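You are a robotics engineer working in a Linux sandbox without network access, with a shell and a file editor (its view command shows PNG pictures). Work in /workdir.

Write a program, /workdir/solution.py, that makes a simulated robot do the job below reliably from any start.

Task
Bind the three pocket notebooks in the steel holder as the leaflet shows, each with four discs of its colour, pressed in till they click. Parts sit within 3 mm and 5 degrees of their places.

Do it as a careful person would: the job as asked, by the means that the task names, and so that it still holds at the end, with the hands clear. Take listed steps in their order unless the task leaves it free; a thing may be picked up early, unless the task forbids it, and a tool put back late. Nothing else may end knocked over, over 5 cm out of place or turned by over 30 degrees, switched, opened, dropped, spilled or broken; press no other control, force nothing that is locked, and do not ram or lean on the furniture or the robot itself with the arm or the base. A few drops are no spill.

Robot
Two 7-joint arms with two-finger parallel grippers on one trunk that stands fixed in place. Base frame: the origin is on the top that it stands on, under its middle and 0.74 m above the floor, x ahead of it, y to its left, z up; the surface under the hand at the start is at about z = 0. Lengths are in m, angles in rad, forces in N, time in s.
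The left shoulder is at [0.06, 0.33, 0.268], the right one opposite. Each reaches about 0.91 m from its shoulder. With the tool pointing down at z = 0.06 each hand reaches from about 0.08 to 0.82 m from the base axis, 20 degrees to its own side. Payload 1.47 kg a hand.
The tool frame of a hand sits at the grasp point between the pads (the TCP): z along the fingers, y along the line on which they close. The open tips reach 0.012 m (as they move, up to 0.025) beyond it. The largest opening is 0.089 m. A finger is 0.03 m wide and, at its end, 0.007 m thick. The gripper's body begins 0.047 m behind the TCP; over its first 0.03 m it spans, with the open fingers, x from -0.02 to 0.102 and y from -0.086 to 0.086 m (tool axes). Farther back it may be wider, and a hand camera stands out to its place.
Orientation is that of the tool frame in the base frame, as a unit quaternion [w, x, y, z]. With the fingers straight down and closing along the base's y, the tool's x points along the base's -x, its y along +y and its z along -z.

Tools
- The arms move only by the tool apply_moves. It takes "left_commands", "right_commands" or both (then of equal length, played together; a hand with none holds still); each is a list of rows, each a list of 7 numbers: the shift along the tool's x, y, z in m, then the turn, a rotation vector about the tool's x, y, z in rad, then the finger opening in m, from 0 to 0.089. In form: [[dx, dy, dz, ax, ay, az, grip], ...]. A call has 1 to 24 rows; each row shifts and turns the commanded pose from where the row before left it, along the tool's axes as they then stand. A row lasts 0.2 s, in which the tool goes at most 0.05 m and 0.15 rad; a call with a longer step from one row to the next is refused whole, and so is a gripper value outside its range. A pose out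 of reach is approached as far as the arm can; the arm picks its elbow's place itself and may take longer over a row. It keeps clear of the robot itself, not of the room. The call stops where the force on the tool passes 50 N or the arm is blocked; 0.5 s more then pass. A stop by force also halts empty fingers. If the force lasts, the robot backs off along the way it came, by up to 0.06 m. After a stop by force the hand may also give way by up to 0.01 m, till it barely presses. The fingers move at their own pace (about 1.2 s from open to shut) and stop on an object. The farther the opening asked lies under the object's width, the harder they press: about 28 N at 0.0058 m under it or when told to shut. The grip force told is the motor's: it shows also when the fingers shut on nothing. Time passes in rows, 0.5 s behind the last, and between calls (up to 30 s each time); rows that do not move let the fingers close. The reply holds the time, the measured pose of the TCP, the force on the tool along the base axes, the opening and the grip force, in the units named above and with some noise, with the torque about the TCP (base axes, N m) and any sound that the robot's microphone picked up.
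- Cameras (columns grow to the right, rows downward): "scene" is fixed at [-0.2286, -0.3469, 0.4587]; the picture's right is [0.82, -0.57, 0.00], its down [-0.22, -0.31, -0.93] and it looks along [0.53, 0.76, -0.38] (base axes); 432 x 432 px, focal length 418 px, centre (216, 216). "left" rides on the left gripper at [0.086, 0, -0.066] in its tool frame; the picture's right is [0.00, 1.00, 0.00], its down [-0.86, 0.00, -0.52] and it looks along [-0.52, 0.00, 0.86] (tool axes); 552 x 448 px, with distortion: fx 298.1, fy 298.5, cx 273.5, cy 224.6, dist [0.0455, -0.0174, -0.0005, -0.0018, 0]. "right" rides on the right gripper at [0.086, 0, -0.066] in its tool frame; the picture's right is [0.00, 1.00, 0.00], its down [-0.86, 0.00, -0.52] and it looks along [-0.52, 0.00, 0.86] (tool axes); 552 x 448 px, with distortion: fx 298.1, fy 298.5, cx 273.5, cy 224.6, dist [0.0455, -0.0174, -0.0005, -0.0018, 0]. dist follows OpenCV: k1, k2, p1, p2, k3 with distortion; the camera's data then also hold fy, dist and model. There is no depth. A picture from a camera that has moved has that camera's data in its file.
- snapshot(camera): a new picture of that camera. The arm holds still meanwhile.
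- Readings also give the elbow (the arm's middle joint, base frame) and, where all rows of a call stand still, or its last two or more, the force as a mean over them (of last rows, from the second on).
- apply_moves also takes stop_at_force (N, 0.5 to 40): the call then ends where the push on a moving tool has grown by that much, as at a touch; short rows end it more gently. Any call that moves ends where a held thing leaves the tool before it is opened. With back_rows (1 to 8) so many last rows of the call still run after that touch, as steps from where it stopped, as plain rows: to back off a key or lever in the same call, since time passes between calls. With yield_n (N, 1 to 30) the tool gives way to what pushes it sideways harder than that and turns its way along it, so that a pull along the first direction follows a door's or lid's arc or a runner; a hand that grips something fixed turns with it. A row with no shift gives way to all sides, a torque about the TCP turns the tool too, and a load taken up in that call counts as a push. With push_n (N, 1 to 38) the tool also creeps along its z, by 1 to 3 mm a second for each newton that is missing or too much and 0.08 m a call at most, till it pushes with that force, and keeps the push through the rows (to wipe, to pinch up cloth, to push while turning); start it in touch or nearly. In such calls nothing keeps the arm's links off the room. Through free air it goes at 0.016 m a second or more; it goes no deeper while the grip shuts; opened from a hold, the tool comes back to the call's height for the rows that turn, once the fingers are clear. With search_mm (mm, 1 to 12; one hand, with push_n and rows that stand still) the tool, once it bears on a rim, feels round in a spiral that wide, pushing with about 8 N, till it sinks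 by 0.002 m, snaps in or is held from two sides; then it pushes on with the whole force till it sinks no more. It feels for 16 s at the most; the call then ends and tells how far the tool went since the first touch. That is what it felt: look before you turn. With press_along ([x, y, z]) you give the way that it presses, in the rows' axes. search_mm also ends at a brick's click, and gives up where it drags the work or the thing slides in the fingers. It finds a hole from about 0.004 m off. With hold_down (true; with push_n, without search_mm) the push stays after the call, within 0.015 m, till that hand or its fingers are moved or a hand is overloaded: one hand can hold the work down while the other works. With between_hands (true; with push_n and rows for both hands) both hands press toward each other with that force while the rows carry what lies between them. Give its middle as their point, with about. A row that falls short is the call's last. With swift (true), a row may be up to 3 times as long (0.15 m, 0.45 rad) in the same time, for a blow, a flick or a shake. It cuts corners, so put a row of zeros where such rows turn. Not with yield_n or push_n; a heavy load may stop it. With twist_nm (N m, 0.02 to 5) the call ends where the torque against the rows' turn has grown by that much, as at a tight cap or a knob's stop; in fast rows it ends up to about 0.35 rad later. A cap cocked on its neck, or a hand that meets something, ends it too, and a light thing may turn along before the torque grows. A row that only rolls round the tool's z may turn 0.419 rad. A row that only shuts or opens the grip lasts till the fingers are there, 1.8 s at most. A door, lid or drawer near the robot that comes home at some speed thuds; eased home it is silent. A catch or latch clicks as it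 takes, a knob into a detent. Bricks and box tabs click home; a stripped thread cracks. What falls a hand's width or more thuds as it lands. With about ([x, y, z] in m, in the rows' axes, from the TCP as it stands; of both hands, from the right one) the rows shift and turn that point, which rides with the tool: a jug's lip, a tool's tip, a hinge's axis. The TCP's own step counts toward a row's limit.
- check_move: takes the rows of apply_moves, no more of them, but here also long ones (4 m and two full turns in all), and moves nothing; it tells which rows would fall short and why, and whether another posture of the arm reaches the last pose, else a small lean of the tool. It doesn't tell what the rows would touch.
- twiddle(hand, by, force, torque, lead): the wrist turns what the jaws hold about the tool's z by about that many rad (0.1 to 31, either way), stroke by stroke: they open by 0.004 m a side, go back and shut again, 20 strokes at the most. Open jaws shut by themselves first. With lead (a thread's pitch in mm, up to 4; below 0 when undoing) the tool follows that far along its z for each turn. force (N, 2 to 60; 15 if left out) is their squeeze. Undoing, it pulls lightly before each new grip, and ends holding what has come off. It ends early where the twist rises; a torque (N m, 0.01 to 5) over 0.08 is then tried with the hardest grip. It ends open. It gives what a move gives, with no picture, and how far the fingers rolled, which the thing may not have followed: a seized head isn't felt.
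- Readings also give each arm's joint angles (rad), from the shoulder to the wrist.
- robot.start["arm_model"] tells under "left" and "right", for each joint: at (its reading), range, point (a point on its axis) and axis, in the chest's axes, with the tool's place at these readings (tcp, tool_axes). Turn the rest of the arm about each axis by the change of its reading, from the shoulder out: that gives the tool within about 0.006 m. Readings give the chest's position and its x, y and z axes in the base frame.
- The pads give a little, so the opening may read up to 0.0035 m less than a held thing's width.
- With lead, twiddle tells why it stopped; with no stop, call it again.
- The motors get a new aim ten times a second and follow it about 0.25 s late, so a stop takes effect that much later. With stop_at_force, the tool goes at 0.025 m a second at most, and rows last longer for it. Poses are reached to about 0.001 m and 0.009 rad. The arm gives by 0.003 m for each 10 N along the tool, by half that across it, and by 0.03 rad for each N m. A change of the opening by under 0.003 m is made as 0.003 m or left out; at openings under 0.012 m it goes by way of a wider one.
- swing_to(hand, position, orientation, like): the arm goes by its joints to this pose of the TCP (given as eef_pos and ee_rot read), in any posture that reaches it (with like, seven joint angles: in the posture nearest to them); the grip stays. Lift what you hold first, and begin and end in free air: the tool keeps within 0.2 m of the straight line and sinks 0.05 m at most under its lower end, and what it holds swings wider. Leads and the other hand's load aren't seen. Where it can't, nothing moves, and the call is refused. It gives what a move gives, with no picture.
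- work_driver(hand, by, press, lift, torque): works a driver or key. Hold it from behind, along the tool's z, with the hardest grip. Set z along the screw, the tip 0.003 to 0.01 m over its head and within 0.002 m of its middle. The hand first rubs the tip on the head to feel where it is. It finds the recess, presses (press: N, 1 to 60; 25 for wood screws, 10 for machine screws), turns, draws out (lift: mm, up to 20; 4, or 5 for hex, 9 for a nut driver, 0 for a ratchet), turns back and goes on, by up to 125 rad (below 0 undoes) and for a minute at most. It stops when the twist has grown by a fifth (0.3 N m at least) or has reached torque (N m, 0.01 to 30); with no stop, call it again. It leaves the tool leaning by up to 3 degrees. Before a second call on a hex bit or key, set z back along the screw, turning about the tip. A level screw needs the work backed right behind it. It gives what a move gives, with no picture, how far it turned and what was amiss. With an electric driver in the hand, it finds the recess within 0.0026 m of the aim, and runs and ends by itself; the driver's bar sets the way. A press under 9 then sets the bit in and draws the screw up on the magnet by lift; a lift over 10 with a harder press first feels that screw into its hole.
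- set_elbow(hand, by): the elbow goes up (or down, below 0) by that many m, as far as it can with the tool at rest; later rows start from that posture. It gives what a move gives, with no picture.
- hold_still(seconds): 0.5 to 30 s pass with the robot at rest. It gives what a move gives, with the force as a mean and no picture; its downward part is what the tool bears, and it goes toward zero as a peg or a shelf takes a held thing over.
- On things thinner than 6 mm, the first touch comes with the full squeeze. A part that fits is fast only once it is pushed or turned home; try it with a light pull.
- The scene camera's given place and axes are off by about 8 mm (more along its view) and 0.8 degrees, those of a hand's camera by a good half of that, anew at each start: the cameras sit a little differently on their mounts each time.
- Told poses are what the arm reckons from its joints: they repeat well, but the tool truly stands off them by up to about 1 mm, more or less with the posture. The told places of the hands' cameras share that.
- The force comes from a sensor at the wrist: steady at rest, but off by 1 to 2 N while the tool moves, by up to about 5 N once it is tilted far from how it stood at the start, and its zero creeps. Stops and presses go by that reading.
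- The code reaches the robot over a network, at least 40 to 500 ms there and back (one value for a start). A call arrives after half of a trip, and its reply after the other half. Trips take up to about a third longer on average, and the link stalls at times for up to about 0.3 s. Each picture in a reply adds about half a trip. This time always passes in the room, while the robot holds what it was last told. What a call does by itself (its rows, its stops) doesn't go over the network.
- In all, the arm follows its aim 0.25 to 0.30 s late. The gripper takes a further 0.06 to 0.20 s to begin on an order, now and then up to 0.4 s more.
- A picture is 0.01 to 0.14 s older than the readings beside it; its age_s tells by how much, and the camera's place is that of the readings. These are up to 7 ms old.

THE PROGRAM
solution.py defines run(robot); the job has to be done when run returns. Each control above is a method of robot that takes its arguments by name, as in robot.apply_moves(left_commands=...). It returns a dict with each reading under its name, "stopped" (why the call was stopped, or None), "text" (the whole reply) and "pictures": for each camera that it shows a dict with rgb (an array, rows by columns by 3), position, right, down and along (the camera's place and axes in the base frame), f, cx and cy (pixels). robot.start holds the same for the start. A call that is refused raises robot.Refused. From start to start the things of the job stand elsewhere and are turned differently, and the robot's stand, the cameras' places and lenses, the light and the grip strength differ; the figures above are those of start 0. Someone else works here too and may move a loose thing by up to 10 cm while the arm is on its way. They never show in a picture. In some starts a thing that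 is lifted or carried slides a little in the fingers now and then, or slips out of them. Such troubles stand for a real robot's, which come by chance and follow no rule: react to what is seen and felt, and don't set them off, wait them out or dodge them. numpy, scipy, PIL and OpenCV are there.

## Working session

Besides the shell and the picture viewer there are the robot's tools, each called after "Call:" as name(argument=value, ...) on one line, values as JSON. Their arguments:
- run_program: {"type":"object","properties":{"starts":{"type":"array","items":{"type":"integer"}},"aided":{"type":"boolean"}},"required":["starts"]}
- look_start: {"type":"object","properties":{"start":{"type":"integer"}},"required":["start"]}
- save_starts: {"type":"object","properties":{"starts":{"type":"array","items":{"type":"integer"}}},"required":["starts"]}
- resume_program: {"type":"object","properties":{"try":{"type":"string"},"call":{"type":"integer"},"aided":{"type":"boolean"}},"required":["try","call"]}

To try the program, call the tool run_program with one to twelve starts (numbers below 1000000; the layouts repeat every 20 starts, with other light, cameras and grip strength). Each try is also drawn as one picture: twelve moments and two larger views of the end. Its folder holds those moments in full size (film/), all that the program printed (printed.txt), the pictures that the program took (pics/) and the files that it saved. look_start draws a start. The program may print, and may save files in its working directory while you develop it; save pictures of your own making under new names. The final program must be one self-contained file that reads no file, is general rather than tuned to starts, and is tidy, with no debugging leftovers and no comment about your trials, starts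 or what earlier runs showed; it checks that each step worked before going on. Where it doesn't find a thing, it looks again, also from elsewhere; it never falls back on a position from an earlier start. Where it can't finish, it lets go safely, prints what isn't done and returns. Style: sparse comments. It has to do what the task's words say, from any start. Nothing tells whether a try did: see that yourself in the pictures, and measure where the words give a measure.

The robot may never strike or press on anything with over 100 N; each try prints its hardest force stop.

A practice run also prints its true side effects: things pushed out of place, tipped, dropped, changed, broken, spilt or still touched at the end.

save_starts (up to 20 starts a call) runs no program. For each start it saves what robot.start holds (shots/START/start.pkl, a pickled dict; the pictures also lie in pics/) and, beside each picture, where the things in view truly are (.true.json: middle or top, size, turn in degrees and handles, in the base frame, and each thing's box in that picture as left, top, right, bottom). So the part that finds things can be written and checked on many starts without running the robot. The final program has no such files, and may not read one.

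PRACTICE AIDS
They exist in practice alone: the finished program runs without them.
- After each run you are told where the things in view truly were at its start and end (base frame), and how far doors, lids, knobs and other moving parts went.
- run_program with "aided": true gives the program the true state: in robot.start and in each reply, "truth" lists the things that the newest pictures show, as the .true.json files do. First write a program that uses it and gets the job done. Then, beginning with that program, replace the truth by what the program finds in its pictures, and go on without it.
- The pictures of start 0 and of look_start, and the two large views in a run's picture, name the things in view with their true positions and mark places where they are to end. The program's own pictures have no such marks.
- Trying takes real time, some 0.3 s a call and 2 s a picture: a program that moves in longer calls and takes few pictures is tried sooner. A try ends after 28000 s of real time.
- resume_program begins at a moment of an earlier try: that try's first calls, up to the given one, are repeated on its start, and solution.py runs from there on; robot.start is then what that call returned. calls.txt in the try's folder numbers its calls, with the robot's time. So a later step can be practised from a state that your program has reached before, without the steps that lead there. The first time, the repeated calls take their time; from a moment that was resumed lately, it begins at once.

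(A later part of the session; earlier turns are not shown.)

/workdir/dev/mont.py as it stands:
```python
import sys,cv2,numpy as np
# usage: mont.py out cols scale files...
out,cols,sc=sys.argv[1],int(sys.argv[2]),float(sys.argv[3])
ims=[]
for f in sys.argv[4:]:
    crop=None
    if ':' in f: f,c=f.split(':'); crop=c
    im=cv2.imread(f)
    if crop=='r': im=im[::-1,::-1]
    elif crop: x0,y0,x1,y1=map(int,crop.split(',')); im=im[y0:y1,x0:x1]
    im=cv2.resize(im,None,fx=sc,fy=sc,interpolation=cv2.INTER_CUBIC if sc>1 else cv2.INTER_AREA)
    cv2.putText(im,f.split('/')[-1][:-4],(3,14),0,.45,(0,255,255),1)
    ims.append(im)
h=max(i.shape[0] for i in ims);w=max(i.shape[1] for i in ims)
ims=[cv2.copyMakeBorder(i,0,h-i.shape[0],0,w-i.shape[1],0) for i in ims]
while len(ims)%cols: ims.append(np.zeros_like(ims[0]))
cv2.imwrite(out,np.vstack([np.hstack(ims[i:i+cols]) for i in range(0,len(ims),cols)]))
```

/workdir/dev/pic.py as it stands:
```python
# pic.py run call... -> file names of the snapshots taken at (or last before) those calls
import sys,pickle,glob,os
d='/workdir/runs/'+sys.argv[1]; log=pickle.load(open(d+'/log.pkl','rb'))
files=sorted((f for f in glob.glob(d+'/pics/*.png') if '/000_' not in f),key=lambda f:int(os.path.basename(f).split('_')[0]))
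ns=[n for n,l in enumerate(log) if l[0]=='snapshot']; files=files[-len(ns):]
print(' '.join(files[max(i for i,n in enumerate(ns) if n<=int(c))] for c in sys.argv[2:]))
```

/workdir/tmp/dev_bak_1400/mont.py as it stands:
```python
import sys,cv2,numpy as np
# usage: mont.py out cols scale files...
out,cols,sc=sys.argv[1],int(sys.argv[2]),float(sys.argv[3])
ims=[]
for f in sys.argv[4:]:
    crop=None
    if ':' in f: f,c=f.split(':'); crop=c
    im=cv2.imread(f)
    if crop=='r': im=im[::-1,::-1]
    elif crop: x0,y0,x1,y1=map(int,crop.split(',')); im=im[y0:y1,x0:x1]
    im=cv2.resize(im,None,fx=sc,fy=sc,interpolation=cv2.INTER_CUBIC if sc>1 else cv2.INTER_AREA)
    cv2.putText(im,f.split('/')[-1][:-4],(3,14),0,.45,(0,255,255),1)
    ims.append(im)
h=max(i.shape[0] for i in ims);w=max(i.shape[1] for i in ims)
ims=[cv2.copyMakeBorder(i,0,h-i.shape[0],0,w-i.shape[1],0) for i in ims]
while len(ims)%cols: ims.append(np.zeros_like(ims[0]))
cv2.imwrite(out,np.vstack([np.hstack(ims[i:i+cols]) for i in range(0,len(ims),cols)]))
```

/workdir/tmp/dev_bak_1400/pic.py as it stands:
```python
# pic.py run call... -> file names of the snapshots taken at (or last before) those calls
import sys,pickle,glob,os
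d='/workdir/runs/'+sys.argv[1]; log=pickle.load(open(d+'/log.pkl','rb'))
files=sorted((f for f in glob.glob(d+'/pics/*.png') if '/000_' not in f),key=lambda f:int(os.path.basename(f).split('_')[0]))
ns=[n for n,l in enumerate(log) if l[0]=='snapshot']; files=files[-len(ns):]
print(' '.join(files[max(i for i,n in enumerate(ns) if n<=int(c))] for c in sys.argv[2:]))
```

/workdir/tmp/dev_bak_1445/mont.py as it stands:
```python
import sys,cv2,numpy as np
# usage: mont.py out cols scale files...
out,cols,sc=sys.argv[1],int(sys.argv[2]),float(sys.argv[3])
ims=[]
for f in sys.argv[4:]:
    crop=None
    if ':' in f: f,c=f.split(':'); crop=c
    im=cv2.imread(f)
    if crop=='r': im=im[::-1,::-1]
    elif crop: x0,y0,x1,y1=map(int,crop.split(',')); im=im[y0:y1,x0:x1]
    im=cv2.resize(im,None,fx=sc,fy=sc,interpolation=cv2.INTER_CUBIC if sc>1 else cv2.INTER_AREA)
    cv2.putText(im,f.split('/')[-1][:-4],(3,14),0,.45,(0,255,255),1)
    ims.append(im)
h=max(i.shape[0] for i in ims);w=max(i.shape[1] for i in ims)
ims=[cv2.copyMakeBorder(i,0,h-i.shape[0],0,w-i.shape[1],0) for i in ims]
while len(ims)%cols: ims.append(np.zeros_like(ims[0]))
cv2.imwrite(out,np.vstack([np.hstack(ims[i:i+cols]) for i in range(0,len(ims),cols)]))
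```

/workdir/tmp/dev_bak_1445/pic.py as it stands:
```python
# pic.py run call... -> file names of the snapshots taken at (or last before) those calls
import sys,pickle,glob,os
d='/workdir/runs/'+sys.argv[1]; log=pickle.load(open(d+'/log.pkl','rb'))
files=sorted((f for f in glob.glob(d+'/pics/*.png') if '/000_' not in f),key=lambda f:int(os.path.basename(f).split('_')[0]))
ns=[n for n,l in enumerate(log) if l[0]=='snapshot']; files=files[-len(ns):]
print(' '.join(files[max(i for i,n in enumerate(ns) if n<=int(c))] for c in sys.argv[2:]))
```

Call:
run_program(starts=[43,44,45,46,47,48,49,50,51,52], aided=false)

```text
start 43: the program ran to its end; ended at 553 s after 364 calls; force stops 0; side effects: none; picture: runs/038_start43/film.png
truly, at the start (base frame, m): pocket notebook middle [0.333, 0.293, 0.049], turned -81.0 degrees; pocket notebook middle [0.397, 0.303, 0.049], turned -81.0 degrees; pocket notebook middle [0.269, 0.282, 0.049], turned -81.0 degrees; binding disc middle [0.264, -0.151, 0.026], turned -128.0 degrees; binding disc middle [0.238, -0.083, 0.026], turned -128.0 degrees; binding disc middle [0.287, -0.121, 0.026], turned -128.0 degrees; binding disc middle [0.215, -0.113, 0.026], turned -128.0 degrees; binding disc middle [0.241, -0.181, 0.026], turned -128.0 degrees; binding disc middle [0.217, -0.211, 0.026], turned -128.0 degrees; leaflet middle [0.577, 0.016, 0.133], turned -94.0 degrees; notebook rack middle [0.333, 0.293, 0.013], turned -81.0 degrees; urethane buffer middle [0.297, -0.31, 0.02], turned -90.0 degrees; thumb nut middle [0.357, -0.31, 0.017], turned 90.0 degrees; brass spacer middle [0.237, -0.31, 0.021], turned -90.0 degrees; urethane buffer middle [0.297, -0.37, 0.02], turned -90.0 degrees; thumb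 nut middle [0.357, -0.37, 0.017], turned 90.0 degrees
truly, at the end (base frame, m): pocket notebook middle [0.222, 0.074, 0.045], turned -90.0 degrees; pocket notebook middle [0.287, 0.074, 0.045], turned -90.0 degrees; pocket notebook middle [0.352, 0.074, 0.045], turned -89.0 degrees; binding disc middle [0.222, 0.036, 0.088], turned -90.0 degrees; binding disc middle [0.222, 0.087, 0.088], turned -90.0 degrees; binding disc middle [0.222, 0.062, 0.088], turned -90.0 degrees; binding disc middle [0.222, 0.112, 0.088], turned -90.0 degrees; binding disc middle [0.287, 0.062, 0.088], turned -90.0 degrees; binding disc middle [0.287, 0.036, 0.088], turned -90.0 degrees; binding disc middle [0.287, 0.113, 0.088], turned -90.0 degrees; binding disc middle [0.287, 0.087, 0.088], turned -90.0 degrees; binding disc middle [0.352, 0.036, 0.088], turned 90.0 degrees; binding disc middle [0.352, 0.062, 0.088], turned -90.0 degrees; binding disc middle [0.352, 0.087, 0.088], turned -90.0 degrees; binding disc middle [0.352, 0.113, 0.088], turned -90.0 degrees; short punch pin middle [0.352, -0.449, 0.03], turned -90.0 degrees
all three notebooks are bound

start 44: the program ran to its end; ended at 450 s after 359 calls; force stops 0; side effects: none; picture: runs/038_start44/film.png
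truly, at the start (base frame, m): pocket notebook middle [0.306, 0.195, 0.049], turned -83.0 degrees; pocket notebook middle [0.371, 0.203, 0.049], turned -83.0 degrees; pocket notebook middle [0.242, 0.188, 0.049], turned -83.0 degrees; binding disc middle [0.151, -0.181, 0.026], turned -74.0 degrees; binding disc middle [0.182, -0.291, 0.026], turned -74.0 degrees; binding disc middle [0.231, -0.237, 0.026], turned -74.0 degrees; binding disc middle [0.28, -0.184, 0.026], turned -74.0 degrees; binding disc middle [0.171, -0.254, 0.026], turned -74.0 degrees; binding disc middle [0.21, -0.164, 0.026], turned -74.0 degrees; binding disc middle [0.241, -0.274, 0.026], turned -74.0 degrees; binding disc middle [0.27, -0.147, 0.026], turned -74.0 degrees; binding disc middle [0.161, -0.218, 0.026], turned -74.0 degrees; binding disc middle [0.221, -0.201, 0.026], turned -74.0 degrees; binding disc middle [0.291, -0.221, 0.026], turned -74.0 degrees; binding disc middle [0.301, -0.257, 0.026], turned -74.0 degrees; leaflet middle [0.543, -0.15, 0.133], turned -79.0 degrees
truly, at the end (base frame, m): pocket notebook middle [0.222, -0.026, 0.045], turned -90.0 degrees; pocket notebook middle [0.287, -0.026, 0.045], turned -90.0 degrees; pocket notebook middle [0.352, -0.025, 0.045], turned -90.0 degrees; binding disc middle [0.287, 0.013, 0.088], turned -90.0 degrees; binding disc middle [0.287, -0.038, 0.088], turned -90.0 degrees; binding disc middle [0.287, -0.013, 0.088], turned -90.0 degrees; binding disc middle [0.287, -0.064, 0.088], turned -90.0 degrees; binding disc middle [0.352, 0.014, 0.088], turned -90.0 degrees; binding disc middle [0.352, -0.012, 0.088], turned -90.0 degrees; binding disc middle [0.352, -0.063, 0.088], turned 90.0 degrees; binding disc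 middle [0.352, -0.037, 0.088], turned 90.0 degrees; long punch pin middle [0.352, -0.585, 0.032], turned -90.0 degrees; short punch pin middle [0.352, -0.549, 0.03], turned -90.0 degrees; long punch pin middle [0.352, -0.621, 0.032], turned -90.0 degrees; brass spacer middle [0.237, -0.47, 0.021], turned -90.0 degrees; urethane buffer middle [0.297, -0.47, 0.02], turned -90.0 degrees
all three notebooks are bound

start 45: the program ran to its end; ended at 467 s after 358 calls; force stops 0; side effects: none; picture: runs/038_start45/film.png
truly, at the start (base frame, m): pocket notebook middle [0.295, 0.265, 0.049], turned -74.0 degrees; pocket notebook middle [0.357, 0.283, 0.049], turned -74.0 degrees; pocket notebook middle [0.232, 0.247, 0.049], turned -74.0 degrees; binding disc middle [0.25, -0.084, 0.026], turned -92.0 degrees; binding disc middle [0.252, -0.046, 0.026], turned -92.0 degrees; binding disc middle [0.249, -0.122, 0.026], turned -92.0 degrees; binding disc middle [0.247, -0.16, 0.026], turned -92.0 degrees; leaflet middle [0.562, -0.037, 0.133], turned -88.0 degrees; notebook rack middle [0.295, 0.265, 0.013], turned -74.0 degrees; thumb nut middle [0.357, -0.31, 0.017], turned 90.0 degrees; urethane buffer middle [0.297, -0.31, 0.02], turned -90.0 degrees; brass spacer middle [0.237, -0.31, 0.021], turned -90.0 degrees; disc rack middle [0.186, -0.101, 0.01], turned -92.0 degrees; thumb nut middle [0.357, -0.37, 0.017], turned 90.0 degrees; peg board middle [0.297, -0.34, 0.011], turned -90.0 degrees; urethane buffer middle [0.297, -0.37, 0.02], turned -90.0 degrees
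truly, at the end (base frame, m): pocket notebook middle [0.222, 0.074, 0.045], turned -90.0 degrees; pocket notebook middle [0.287, 0.075, 0.045], turned -90.0 degrees; pocket notebook middle [0.352, 0.075, 0.045], turned -90.0 degrees; binding disc middle [0.222, 0.087, 0.088], turned -90.0 degrees; binding disc middle [0.222, 0.112, 0.088], turned -90.0 degrees; binding disc middle [0.222, 0.036, 0.088], turned -90.0 degrees; binding disc middle [0.222, 0.062, 0.088], turned -90.0 degrees; binding disc middle [0.287, 0.087, 0.088], turned -90.0 degrees; binding disc middle [0.287, 0.062, 0.088], turned -90.0 degrees; binding disc middle [0.287, 0.113, 0.088], turned -89.0 degrees; binding disc middle [0.287, 0.036, 0.088], turned -90.0 degrees; binding disc middle [0.352, 0.113, 0.088], turned -90.0 degrees; binding disc middle [0.352, 0.062, 0.088], turned -90.0 degrees; binding disc middle [0.352, 0.037, 0.088], turned 90.0 degrees; binding disc middle [0.352, 0.088, 0.088], turned -90.0 degrees; short punch pin middle [0.352, -0.449, 0.03], turned -90.0 degrees
all three notebooks are bound

start 46: the program ran to its end; ended at 649 s after 371 calls; force stops 0; side effects: none; picture: runs/038_start46/film.png
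truly, at the start (base frame, m): pocket notebook middle [0.322, 0.265, 0.049], turned -84.0 degrees; pocket notebook middle [0.387, 0.272, 0.049], turned -84.0 degrees; pocket notebook middle [0.258, 0.259, 0.049], turned -84.0 degrees; binding disc middle [0.183, -0.226, 0.026], turned -59.0 degrees; binding disc middle [0.216, -0.161, 0.026], turned -59.0 degrees; binding disc middle [0.249, -0.096, 0.026], turned -59.0 degrees; binding disc middle [0.163, -0.193, 0.026], turned -59.0 degrees; binding disc middle [0.177, -0.096, 0.026], turned -59.0 degrees; binding disc middle [0.236, -0.194, 0.026], turned -59.0 degrees; binding disc middle [0.23, -0.064, 0.026], turned -59.0 degrees; binding disc middle [0.143, -0.161, 0.026], turned -59.0 degrees; binding disc middle [0.196, -0.129, 0.026], turned -59.0 degrees; binding disc middle [0.269, -0.129, 0.026], turned -59.0 degrees; binding disc middle [0.289, -0.161, 0.026], turned -59.0 degrees; leaflet middle [0.571, 0.125, 0.133], turned -89.0 degrees; thumb nut middle [0.357, -0.31, 0.017], turned 90.0 degrees
truly, at the end (base frame, m): pocket notebook middle [0.222, 0.074, 0.045], turned -90.0 degrees; pocket notebook middle [0.287, 0.074, 0.045], turned -90.0 degrees; pocket notebook middle [0.352, 0.075, 0.045], turned -90.0 degrees; binding disc middle [0.222, 0.087, 0.088], turned -90.0 degrees; binding disc middle [0.222, 0.112, 0.088], turned -90.0 degrees; binding disc middle [0.222, 0.062, 0.088], turned -90.0 degrees; binding disc middle [0.222, 0.036, 0.088], turned -90.0 degrees; binding disc middle [0.287, 0.113, 0.088], turned -90.0 degrees; binding disc middle [0.287, 0.087, 0.088], turned -90.0 degrees; binding disc middle [0.287, 0.062, 0.088], turned -90.0 degrees; binding disc middle [0.287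, 0.036, 0.088], turned -90.0 degrees; binding disc middle [0.352, 0.113, 0.088], turned 90.0 degrees; binding disc middle [0.352, 0.087, 0.088], turned -90.0 degrees; binding disc middle [0.352, 0.036, 0.088], turned -90.0 degrees; binding disc middle [0.352, 0.062, 0.088], turned -90.0 degrees; short punch pin middle [0.352, -0.449, 0.03], turned -90.0 degrees
all three notebooks are bound

start 47: the program ran to its end; ended at 435 s after 351 calls; force stops 0; side effects: none; picture: runs/038_start47/film.png
truly, at the start (base frame, m): pocket notebook middle [0.368, 0.549, 0.049], turned -83.0 degrees; pocket notebook middle [0.432, 0.557, 0.049], turned -83.0 degrees; pocket notebook middle [0.303, 0.541, 0.049], turned -83.0 degrees; binding disc middle [0.197, 0.188, 0.026], turned -106.0 degrees; binding disc middle [0.166, 0.078, 0.026], turned -106.0 degrees; binding disc middle [0.236, 0.098, 0.026], turned -106.0 degrees; binding disc middle [0.306, 0.118, 0.026], turned -106.0 degrees; binding disc middle [0.176, 0.115, 0.026], turned -106.0 degrees; binding disc middle [0.256, 0.171, 0.026], turned -106.0 degrees; binding disc middle [0.226, 0.061, 0.026], turned -106.0 degrees; binding disc middle [0.316, 0.154, 0.026], turned -106.0 degrees; binding disc middle [0.186, 0.151, 0.026], turned -106.0 degrees; binding disc middle [0.246, 0.135, 0.026], turned -106.0 degrees; binding disc middle [0.296, 0.081, 0.026], turned -106.0 degrees; binding disc middle [0.285, 0.045, 0.026], turned -106.0 degrees; notebook rack middle [0.368, 0.549, 0.013], turned -83.0 degrees
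truly, at the end (base frame, m): pocket notebook middle [0.272, 0.326, 0.045], turned -90.0 degrees; pocket notebook middle [0.337, 0.326, 0.045], turned -90.0 degrees; pocket notebook middle [0.402, 0.326, 0.045], turned -90.0 degrees; binding disc middle [0.272, 0.364, 0.088], turned -90.0 degrees; binding disc middle [0.272, 0.339, 0.088], turned -90.0 degrees; binding disc middle [0.272, 0.313, 0.088], turned 90.0 degrees; binding disc middle [0.272, 0.288, 0.088], turned -90.0 degrees; binding disc middle [0.337, 0.364, 0.088], turned -90.0 degrees; binding disc middle [0.337, 0.339, 0.088], turned -90.0 degrees; binding disc middle [0.337, 0.313, 0.088], turned -90.0 degrees; binding disc middle [0.337, 0.288, 0.088], turned -90.0 degrees; binding disc middle [0.402, 0.364, 0.088], turned -90.0 degrees; binding disc middle [0.402, 0.339, 0.088], turned -90.0 degrees; binding disc middle [0.402, 0.288, 0.088], turned -90.0 degrees; binding disc middle [0.402, 0.313, 0.088], turned -90.0 degrees; short punch pin middle [0.402, -0.307, 0.03], turned -90.0 degrees
all three notebooks are bound

start 48: the program ran to its end; ended at 614 s after 430 calls; force stops 0; side effects: none; picture: runs/038_start48/film.png
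truly, at the start (base frame, m): pocket notebook middle [0.333, 0.469, 0.049], turned -103.0 degrees; pocket notebook middle [0.396, 0.455, 0.049], turned -103.0 degrees; pocket notebook middle [0.27, 0.483, 0.049], turned -103.0 degrees; binding disc middle [0.22, 0.103, 0.026], turned -83.0 degrees; binding disc middle [0.233, -0.01, 0.026], turned -83.0 degrees; binding disc middle [0.29, 0.035, 0.026], turned -83.0 degrees; binding disc middle [0.347, 0.08, 0.026], turned -83.0 degrees; binding disc middle [0.229, 0.027, 0.026], turned -83.0 degrees; binding disc middle [0.281, 0.11, 0.026], turned -83.0 degrees; binding disc middle [0.295, -0.003, 0.026], turned -83.0 degrees; binding disc middle [0.343, 0.117, 0.026], turned -83.0 degrees; binding disc middle [0.224, 0.065, 0.026], turned -83.0 degrees; binding disc middle [0.286, 0.072, 0.026], turned -83.0 degrees; binding disc middle [0.352, 0.042, 0.026], turned -83.0 degrees; binding disc middle [0.356, 0.004, 0.026], turned -83.0 degrees; thumb nut middle [0.407, -0.11, 0.017], turned 90.0 degrees
truly, at the end (base frame, m): pocket notebook middle [0.272, 0.276, 0.045], turned -90.0 degrees; pocket notebook middle [0.337, 0.276, 0.045], turned -90.0 degrees; pocket notebook middle [0.402, 0.275, 0.045], turned -90.0 degrees; binding disc middle [0.272, 0.314, 0.088], turned -90.0 degrees; binding disc middle [0.272, 0.288, 0.088], turned 90.0 degrees; binding disc middle [0.272, 0.263, 0.088], turned -90.0 degrees; binding disc middle [0.272, 0.237, 0.088], turned -90.0 degrees; binding disc middle [0.337, 0.288, 0.088], turned -89.0 degrees; binding disc middle [0.337, 0.314, 0.088], turned 90.0 degrees; binding disc middle [0.337, 0.263, 0.088], turned -90.0 degrees; binding disc middle [0.337, 0.238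, 0.088], turned -90.0 degrees; binding disc middle [0.402, 0.313, 0.088], turned -90.0 degrees; binding disc middle [0.402, 0.262, 0.088], turned -90.0 degrees; binding disc middle [0.402, 0.237, 0.088], turned -90.0 degrees; binding disc middle [0.402, 0.288, 0.088], turned -90.0 degrees; short punch pin middle [0.402, -0.357, 0.03], turned -90.0 degrees
slid blue [-0.2 -1.9 -3.8] 0.0
setback: the left hand lost its part
stray yellow [0.2523 0.0834 0.0193] tilt 10 share 0.97 []
ways 0 4 4 [('right', np.float64(1.32))] #289
all three notebooks are bound

start 49: the program ran to its end; ended at 684 s after 439 calls; force stops 0; side effects: none; picture: runs/038_start49/film.png
truly, at the start (base frame, m): pocket notebook middle [0.165, 0.58, 0.049], turned -86.0 degrees; pocket notebook middle [0.229, 0.584, 0.049], turned -86.0 degrees; pocket notebook middle [0.1, 0.576, 0.049], turned -86.0 degrees; binding disc middle [0.116, 0.197, 0.026], turned -71.0 degrees; binding disc middle [0.246, 0.202, 0.026], turned -71.0 degrees; binding disc middle [0.175, 0.217, 0.026], turned -71.0 degrees; binding disc middle [0.233, 0.238, 0.026], turned -71.0 degrees; binding disc middle [0.129, 0.161, 0.026], turned -71.0 degrees; binding disc middle [0.187, 0.181, 0.026], turned -71.0 degrees; binding disc middle [0.258, 0.166, 0.026], turned -71.0 degrees; binding disc middle [0.271, 0.13, 0.026], turned -71.0 degrees; thumb nut middle [0.357, -0.01, 0.017], turned 90.0 degrees; urethane buffer middle [0.297, -0.01, 0.02], turned -90.0 degrees; thumb nut middle [0.357, -0.07, 0.017], turned 90.0 degrees; urethane buffer middle [0.297, -0.07, 0.02], turned -90.0 degrees; peg board middle [0.297, -0.04, 0.011], turned -90.0 degrees
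truly, at the end (base frame, m): pocket notebook middle [0.222, 0.376, 0.045], turned -90.0 degrees; pocket notebook middle [0.287, 0.376, 0.045], turned -90.0 degrees; pocket notebook middle [0.352, 0.376, 0.045], turned -90.0 degrees; binding disc middle [0.222, 0.414, 0.088], turned 91.0 degrees; binding disc middle [0.222, 0.338, 0.088], turned 90.0 degrees; binding disc middle [0.222, 0.388, 0.088], turned -89.0 degrees; binding disc middle [0.222, 0.363, 0.088], turned -89.0 degrees; binding disc middle [0.287, 0.389, 0.088], turned -90.0 degrees; binding disc middle [0.287, 0.414, 0.088], turned 91.0 degrees; binding disc middle [0.287, 0.338, 0.088], turned -90.0 degrees; binding disc middle [0.287, 0.363, 0.088], turned -90.0 degrees; binding disc middle [0.352, 0.389, 0.088], turned 90.0 degrees; binding disc middle [0.352, 0.363, 0.088], turned -90.0 degrees; binding disc middle [0.352, 0.414, 0.088], turned 90.0 degrees; binding disc middle [0.352, 0.338, 0.088], turned -90.0 degrees; short punch pin middle [0.352, -0.257, 0.03], turned -90.0 degrees
book high red 0.0251
book high red 0.0296
book high red 0.0289
book high red 0.0295
slid yellow [-0.2 -0.7 -3.6] 0.0
setback: the left hand lost its part
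setback: the blue disc is not where it was
stray blue [0.2519 0.1525 0.0205] tilt 2 share 0.98 []
ways 0 36 36 [('right', np.float64(0.23))] #402
all three notebooks are bound

start 50: the program ran to its end; ended at 507 s after 350 calls; force stops 0; side effects: none; picture: runs/038_start50/film.png
truly, at the start (base frame, m): pocket notebook middle [0.365, 0.471, 0.049], turned -65.0 degrees; pocket notebook middle [0.424, 0.498, 0.049], turned -65.0 degrees; pocket notebook middle [0.306, 0.444, 0.049], turned -65.0 degrees; binding disc middle [0.25, 0.069, 0.026], turned -64.0 degrees; binding disc middle [0.3, -0.034, 0.026], turned -64.0 degrees; binding disc middle [0.339, 0.028, 0.026], turned -64.0 degrees; binding disc middle [0.379, 0.089, 0.026], turned -64.0 degrees; binding disc middle [0.283, 0.001, 0.026], turned -64.0 degrees; binding disc middle [0.356, -0.007, 0.026], turned -64.0 degrees; binding disc middle [0.362, 0.123, 0.026], turned -64.0 degrees; binding disc middle [0.267, 0.035, 0.026], turned -64.0 degrees; binding disc middle [0.323, 0.062, 0.026], turned -64.0 degrees; binding disc middle [0.395, 0.055, 0.026], turned -64.0 degrees; binding disc middle [0.412, 0.02, 0.026], turned -64.0 degrees; notebook rack middle [0.365, 0.471, 0.013], turned -65.0 degrees; thumb nut middle [0.407, -0.11, 0.017], turned 90.0 degrees
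truly, at the end (base frame, m): pocket notebook middle [0.272, 0.274, 0.045], turned -90.0 degrees; pocket notebook middle [0.337, 0.274, 0.045], turned -90.0 degrees; pocket notebook middle [0.402, 0.274, 0.045], turned -90.0 degrees; binding disc middle [0.272, 0.313, 0.088], turned -90.0 degrees; binding disc middle [0.272, 0.287, 0.088], turned 90.0 degrees; binding disc middle [0.272, 0.262, 0.088], turned -91.0 degrees; binding disc middle [0.272, 0.236, 0.088], turned -90.0 degrees; binding disc middle [0.337, 0.313, 0.088], turned -90.0 degrees; binding disc middle [0.337, 0.287, 0.088], turned -90.0 degrees; binding disc middle [0.337, 0.262, 0.088], turned -90.0 degrees; binding disc middle [0.337, 0.236, 0.088], turned -90.0 degrees; binding disc middle [0.402, 0.287, 0.088], turned -90.0 degrees; binding disc middle [0.402, 0.236, 0.088], turned -90.0 degrees; binding disc middle [0.402, 0.262, 0.088], turned -90.0 degrees; binding disc middle [0.402, 0.313, 0.088], turned -90.0 degrees; short punch pin middle [0.402, -0.357, 0.03], turned -90.0 degrees
all three notebooks are bound

start 51: the program ran to its end; ended at 1429 s after 996 calls; force stops 0; side effects: none; picture: runs/038_start51/film.png
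truly, at the start (base frame, m): pocket notebook middle [0.32, 0.543, 0.049], turned -120.0 degrees; pocket notebook middle [0.376, 0.51, 0.049], turned -120.0 degrees; pocket notebook middle [0.264, 0.576, 0.049], turned -120.0 degrees; binding disc middle [0.222, 0.112, 0.026], turned -55.0 degrees; binding disc middle [0.288, 0.019, 0.026], turned -55.0 degrees; binding disc middle [0.316, 0.086, 0.026], turned -55.0 degrees; binding disc middle [0.345, 0.152, 0.026], turned -55.0 degrees; binding disc middle [0.266, 0.05, 0.026], turned -55.0 degrees; binding disc middle [0.273, 0.148, 0.026], turned -55.0 degrees; binding disc middle [0.338, 0.054, 0.026], turned -55.0 degrees; binding disc middle [0.324, 0.183, 0.026], turned -55.0 degrees; binding disc middle [0.244, 0.081, 0.026], turned -55.0 degrees; binding disc middle [0.295, 0.117, 0.026], turned -55.0 degrees; binding disc middle [0.367, 0.121, 0.026], turned -55.0 degrees; binding disc middle [0.389, 0.09, 0.026], turned -55.0 degrees; thumb nut middle [0.407, -0.06, 0.017], turned 90.0 degrees
truly, at the end (base frame, m): pocket notebook middle [0.272, 0.324, 0.045], turned -90.0 degrees; pocket notebook middle [0.337, 0.325, 0.045], turned -90.0 degrees; pocket notebook middle [0.402, 0.325, 0.045], turned -90.0 degrees; binding disc middle [0.272, 0.362, 0.088], turned -90.0 degrees; binding disc middle [0.272, 0.337, 0.088], turned -90.0 degrees; binding disc middle [0.272, 0.312, 0.088], turned -90.0 degrees; binding disc middle [0.272, 0.286, 0.088], turned -90.0 degrees; binding disc middle [0.337, 0.338, 0.088], turned -90.0 degrees; binding disc middle [0.337, 0.363, 0.088], turned -90.0 degrees; binding disc middle [0.337, 0.312, 0.088], turned -90.0 degrees; binding disc middle [0.337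, 0.287, 0.088], turned -90.0 degrees; binding disc middle [0.291, 0.072, 0.016], turned -61.0 degrees; binding disc middle [0.402, 0.312, 0.088], turned -90.0 degrees; binding disc middle [0.367, 0.118, 0.022], turned -149.0 degrees; binding disc middle [0.402, 0.287, 0.088], turned -90.0 degrees; short punch pin middle [0.402, -0.307, 0.03], turned -90.0 degrees
93 []
ways 0 0 0 [] #592
setback: no hand gets at the fallen blue disc
stray blue [0.299  0.0632 0.0182] tilt 2 share 0.95 []
ways 0 72 72 [('right', np.float64(1.26))] #602
setback: the fingers missed the part
stray blue [0.297  0.0653 0.017 ] tilt 1 share 0.94 []
ways 0 0 0 [] #635
setback: no hand gets at the fallen blue disc
stray blue [0.2972 0.065  0.0181] tilt 2 share 0.95 []
ways 0 72 72 [('right', np.float64(1.22))] #651
setback: something is in the way of the fingers
stray blue [0.2974 0.065  0.0181] tilt 2 share 0.96 []
ways 0 72 72 [('right', np.float64(1.22))] #676
setback: something is in the way of the fingers
stray blue [0.2971 0.0653 0.0196] tilt 1 share 0.95 []
ways 0 72 72 [('right', np.float64(0.68))] #703
setback: the fingers missed the part
stray blue [0.2908 0.07   0.017 ] tilt 2 share 0.95 []
ways 0 0 0 [] #735
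setback: no hand gets at the fallen blue disc
stray blue [0.2904 0.0701 0.0193] tilt 3 share 0.97 []
ways 0 72 72 [('right', np.float64(0.76))] #748
setback: the fingers missed the part
stray blue [0.2917 0.0714 0.017 ] tilt 2 share 0.94 []
ways 0 0 0 [] #780
setback: no hand gets at the fallen blue disc
stray blue [0.2915 0.0713 0.0189] tilt 2 share 0.96 []
ways 0 72 72 [('right', np.float64(0.9))] #801
setback: the fingers missed the part
stray blue [0.2917 0.071  0.0179] tilt 2 share 0.95 []
ways 0 72 72 [('right', np.float64(1.37))] #833
setback: something is in the way of the fingers
stray blue [0.2917 0.0711 0.0169] tilt 2 share 0.94 []
ways 0 0 0 [] #863
setback: no hand gets at the fallen blue disc
stray blue [0.292  0.0706 0.0175] tilt 1 share 0.97 []
ways 0 0 0 [] #879
setback: no hand gets at the fallen blue disc
stray blue [0.2915 0.0711 0.018 ] tilt 2 share 0.93 []
ways 0 72 72 [('right', np.float64(1.32))] #889
setback: something is in the way of the fingers
stray blue [0.2916 0.071  0.0167] tilt 1 share 0.94 []
ways 0 0 0 [] #919
setback: no hand gets at the fallen blue disc
stray blue [0.2919 0.0706 0.0181] tilt 2 share 0.96 []
ways 0 72 72 [('right', np.float64(1.23))] #935
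setback: something is in the way of the fingers
stray blue [0.2918 0.0706 0.0176] tilt 1 share 0.96 []
ways 0 0 0 [] #960
setback: no hand gets at the fallen blue disc
stray blue [0.2919 0.0705 0.0175] tilt 2 share 0.96 []
ways 0 0 0 [] #976
setback: no hand gets at the fallen blue disc
stray blue [0.2919 0.0705 0.0175] tilt 2 share 0.94 []
ways 0 0 0 [] #992
setback: no hand gets at the fallen blue disc
not done: blue disc 3, blue disc 4

start 52: the program ran to its end; ended at 461 s after 361 calls; force stops 0; side effects: none; picture: runs/038_start52/film.png
truly, at the start (base frame, m): pocket notebook middle [0.216, 0.457, 0.049], turned -81.0 degrees; pocket notebook middle [0.281, 0.467, 0.049], turned -81.0 degrees; binding disc middle [0.125, 0.006, 0.026], turned -85.0 degrees; binding disc middle [0.184, 0.049, 0.026], turned -85.0 degrees; binding disc middle [0.242, 0.093, 0.026], turned -85.0 degrees; binding disc middle [0.177, 0.125, 0.026], turned -85.0 degrees; binding disc middle [0.187, 0.012, 0.026], turned -85.0 degrees; binding disc middle [0.239, 0.13, 0.026], turned -85.0 degrees; binding disc middle [0.181, 0.087, 0.026], turned -85.0 degrees; binding disc middle [0.246, 0.055, 0.026], turned -85.0 degrees; binding disc middle [0.249, 0.017, 0.026], turned -85.0 degrees; notebook rack middle [0.216, 0.457, 0.013], turned -81.0 degrees; leaflet middle [0.566, 0.351, 0.133], turned -94.0 degrees; thumb nut middle [0.357, -0.11, 0.017], turned 90.0 degrees; urethane buffer middle [0.297, -0.11, 0.02], turned -90.0 degrees; disc rack middle [0.181, 0.068, 0.01], turned -85.0 degrees
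truly, at the end (base frame, m): pocket notebook middle [0.222, 0.275, 0.045], turned -90.0 degrees; pocket notebook middle [0.287, 0.274, 0.045], turned -90.0 degrees; pocket notebook middle [0.352, 0.276, 0.045], turned -90.0 degrees; binding disc middle [0.222, 0.313, 0.088], turned -90.0 degrees; binding disc middle [0.222, 0.288, 0.088], turned -90.0 degrees; binding disc middle [0.222, 0.262, 0.088], turned -90.0 degrees; binding disc middle [0.222, 0.237, 0.088], turned -90.0 degrees; binding disc middle [0.287, 0.287, 0.088], turned -90.0 degrees; binding disc middle [0.287, 0.313, 0.088], turned -90.0 degrees; binding disc middle [0.287, 0.262, 0.088], turned -90.0 degrees; binding disc middle [0.287, 0.236, 0.088], turned -90.0 degrees; binding disc middle [0.352, 0.314, 0.088], turned -90.0 degrees; binding disc middle [0.352, 0.288, 0.088], turned -90.0 degrees; binding disc middle [0.352, 0.263, 0.088], turned -90.0 degrees; binding disc middle [0.352, 0.238, 0.088], turned -90.0 degrees; short punch pin middle [0.352, -0.357, 0.03], turned -90.0 degrees
all three notebooks are bound
```

```bash
cd /workdir/runs; head -32 038_start51/printed.txt; grep -n "lost its part" 038_start51/trace.txt
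```

```text
setback: the left hand lost its part
setback: the left hand lost its part
setback: the left hand lost its part
setback: the blue disc is not where it was
setback: the left hand lost its part
stray blue [0.2908 0.1213 0.0226] tilt 1 share 1.00 []
ways 0 72 72 [('right', np.float64(0.21))] #394
stray blue [0.3049 0.0456 0.0195] tilt 12 share 0.99 []
ways 0 6 6 [('right', np.float64(1.23))] #442
setback: the fingers missed the part
stray blue [0.2885 0.0661 0.0187] tilt 4 share 0.95 []
ways 0 72 72 [('right', np.float64(1.07))] #474
setback: the fingers missed the part
stray blue [0.3155 0.0518 0.0173] tilt 2 share 0.97 []
ways 0 0 0 [] #507
setback: no hand gets at the fallen blue disc
stray blue [0.3152 0.0518 0.0194] tilt 2 share 0.95 []
ways 0 72 72 [('right', np.float64(0.76))] #525
setback: the fingers missed the part
stray blue [0.2945 0.0653 0.0186] tilt 3 share 0.95 []
ways 0 72 72 [('right', np.float64(1.08))] #559
setback: the fingers missed the part
stray blue [0.2991 0.0634 0.0169] tilt 1 share 0.93 []
ways 0 0 0 [] #592
setback: no hand gets at the fallen blue disc
stray blue [0.299  0.0632 0.0182] tilt 2 share 0.95 []
ways 0 72 72 [('right', np.float64(1.26))] #602
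setback: the fingers missed the part
stray blue [0.297  0.0653 0.017 ] tilt 1 share 0.94 []
ways 0 0 0 [] #635
setback: no hand gets at the fallen blue disc
stray blue [0.2972 0.065  0.0181] tilt 2 share 0.95 []
249:setback: the left hand lost its part
358:setback: the left hand lost its part
418:setback: the left hand lost its part
477:setback: the left hand lost its part
```

View /workdir/runs/038_start51/film.png

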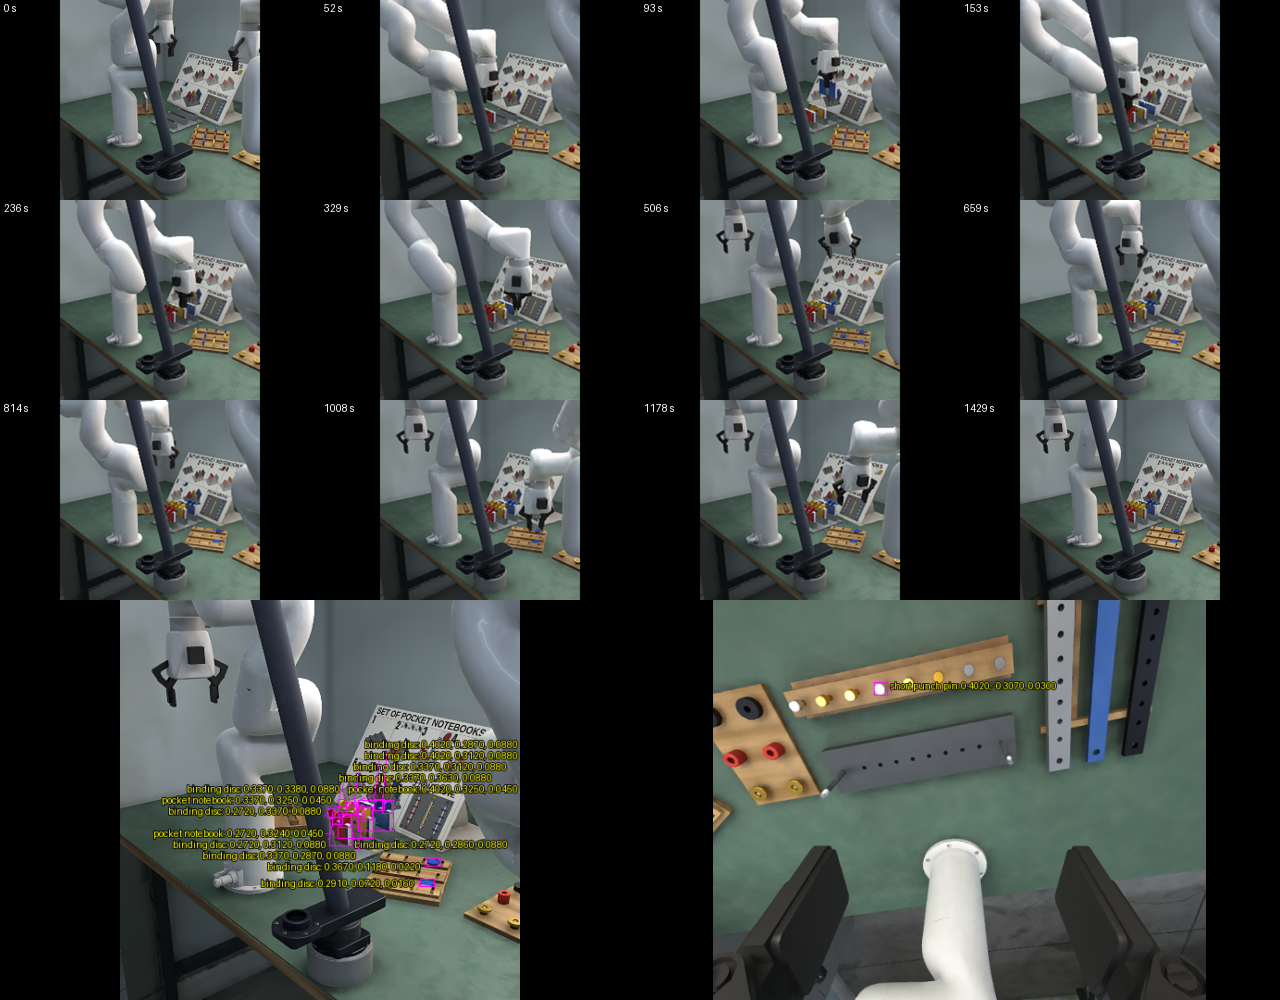

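```bash
cd /workdir/runs; awk '/#436 /,/#458 /' 038_start51/trace.txt | cut -c1-200; cd ../dev; python3 mont.py /workdir/tmp/m.png 2 1 $(python3 pic.py 038_start51 440 449 472 482)
```

```text
  #436 swing l t593 0  [0.3018, 0.0437, 0.1856] F [0.0, 0.3, 0.3] op 0.0883 0.1 q [0.75, -0.27, 0.09, 2.45, 0.09, 0.96, 1.57] dq 0.01 
  #437 snapshot left
  #438 swing l t595 0  [0.3952, 0.4196, 0.2594] F [0.3, 0.0, 0.1] op 0.0883 0.0 q [-0.32, -0.44, 0.04, 2.38, 0.04, 1.2, 0.78] dq 0.00 
  #439 swing l t598 0  [0.1113, 0.6254, 0.3279] F [0.1, 0.2, 0.2] op 0.0883 0.0 q [-1.36, -0.61, -0.03, 2.3, -0.02, 1.46, 0.02] dq 0.04 
  #440 swing r t601 0  [0.3082, 0.0449, 0.186] F [-0.1, 0.3, -0.1] op 0.0376 0.1 q [0.61, -0.03, 0.39, 2.2, -0.05, 0.96, -1.72] dq 0.12 
  #441 apply r t602 2  [0.3087, 0.0444, 0.1858] F [-0.2, 0.2, -0.1] op 0.0883 0.1  
  #442 snapshot right
stray blue [0.3049 0.0456 0.0195] tilt 12 share 0.99 []
    bare 0.4478287328247483 0.4478287328247483
ways 0 6 6 [('right', np.float64(1.23))] #442
  #443 apply r t605 2  [0.3087, 0.0444, 0.1857] F [-0.1, 0.2, -0.2] op 0.038 0.0  
  #444 swing r t608 0  [0.3097, 0.0506, 0.1465] F [-0.4, 0.0, 0.0] op 0.038 0.0 q [0.79, -0.07, 0.22, 2.46, -0.08, 0.52, 0.28] dq 0.14 
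  #445 check_move every row is in reach
  #446 apply r t610 5  [0.3095, 0.0508, 0.0892] F [-0.4, 0.0, -0.4] op 0.038 0.0  
  #447 snapshot right
    seat [-0.0006 -0.0002  0.0009] 0.9821462 [0.306  0.0458 0.0195] []
  #448 apply r t611 2  [0.3084, 0.0488, 0.0587] F [-0.3, 0.2, -0.3] op 0.038 0.0  
  #449 apply r t615 17 {'stop_at_force': 4} [0.3122, 0.0515, 0.0439] F [-0.2, 0.1, 0.3] op 0.038 0.4  {'stopped': 'stopped in row 15 (right hand): touch'}
  #450 apply r t617 2  [0.3116, 0.0523, 0.0463] F [0.0, -0.2, 0.2] op 0.0 21.6  {'stopped': 'stopped in row 2 (right hand): the held thing left the tool'}
setback: the fingers missed the part
   at fit_disc ('blue', 2) #450 []
  #451 apply r t618 2  [0.3115, 0.0523, 0.0464] F [0.2, -0.2, 0.7] op 0.038 0.0  
  #452 apply r t620 4  [0.3118, 0.0516, 0.1433] F [0.0, 0.2, 0.4] op 0.038 0.1  
  #453 swing r t622 0  [0.2761, 0.082, 0.3162] F [-0.2, 0.1, -0.2] op 0.038 0.1 q [1.0, -0.2, 0.11, 2.06, -0.05, 1.09, 0.34] dq 0.03 
  #454 apply r t623 2  [0.2762, 0.082, 0.316] F [-0.1, 0.1, -0.2] op 0.0887 0.1  
  #455 snapshot right
    find_tray [0.2937 0.116 ] 0.9769231
  #456 swing r t625 0  [0.2624, 0.0844, 0.1866] F [-0.4, 0.4, -0.1] op 0.0887 0.1 q [0.98, -0.1, 0.16, 2.33, -0.08, 0.72, 0.42] dq 0.09 
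  #457 snapshot right
    tray [0.2939 0.1162] 0.9769231 ------------
  #458 swing r t628 0  [0.3536, -0.3901, 0.328] F [-0.3, 0.3, -0.7] op 0.0887 0.0 q [-0.2, -0.61, -0.01, 2.3, 0.0, 1.45, 0.0] dq 0.01 
```

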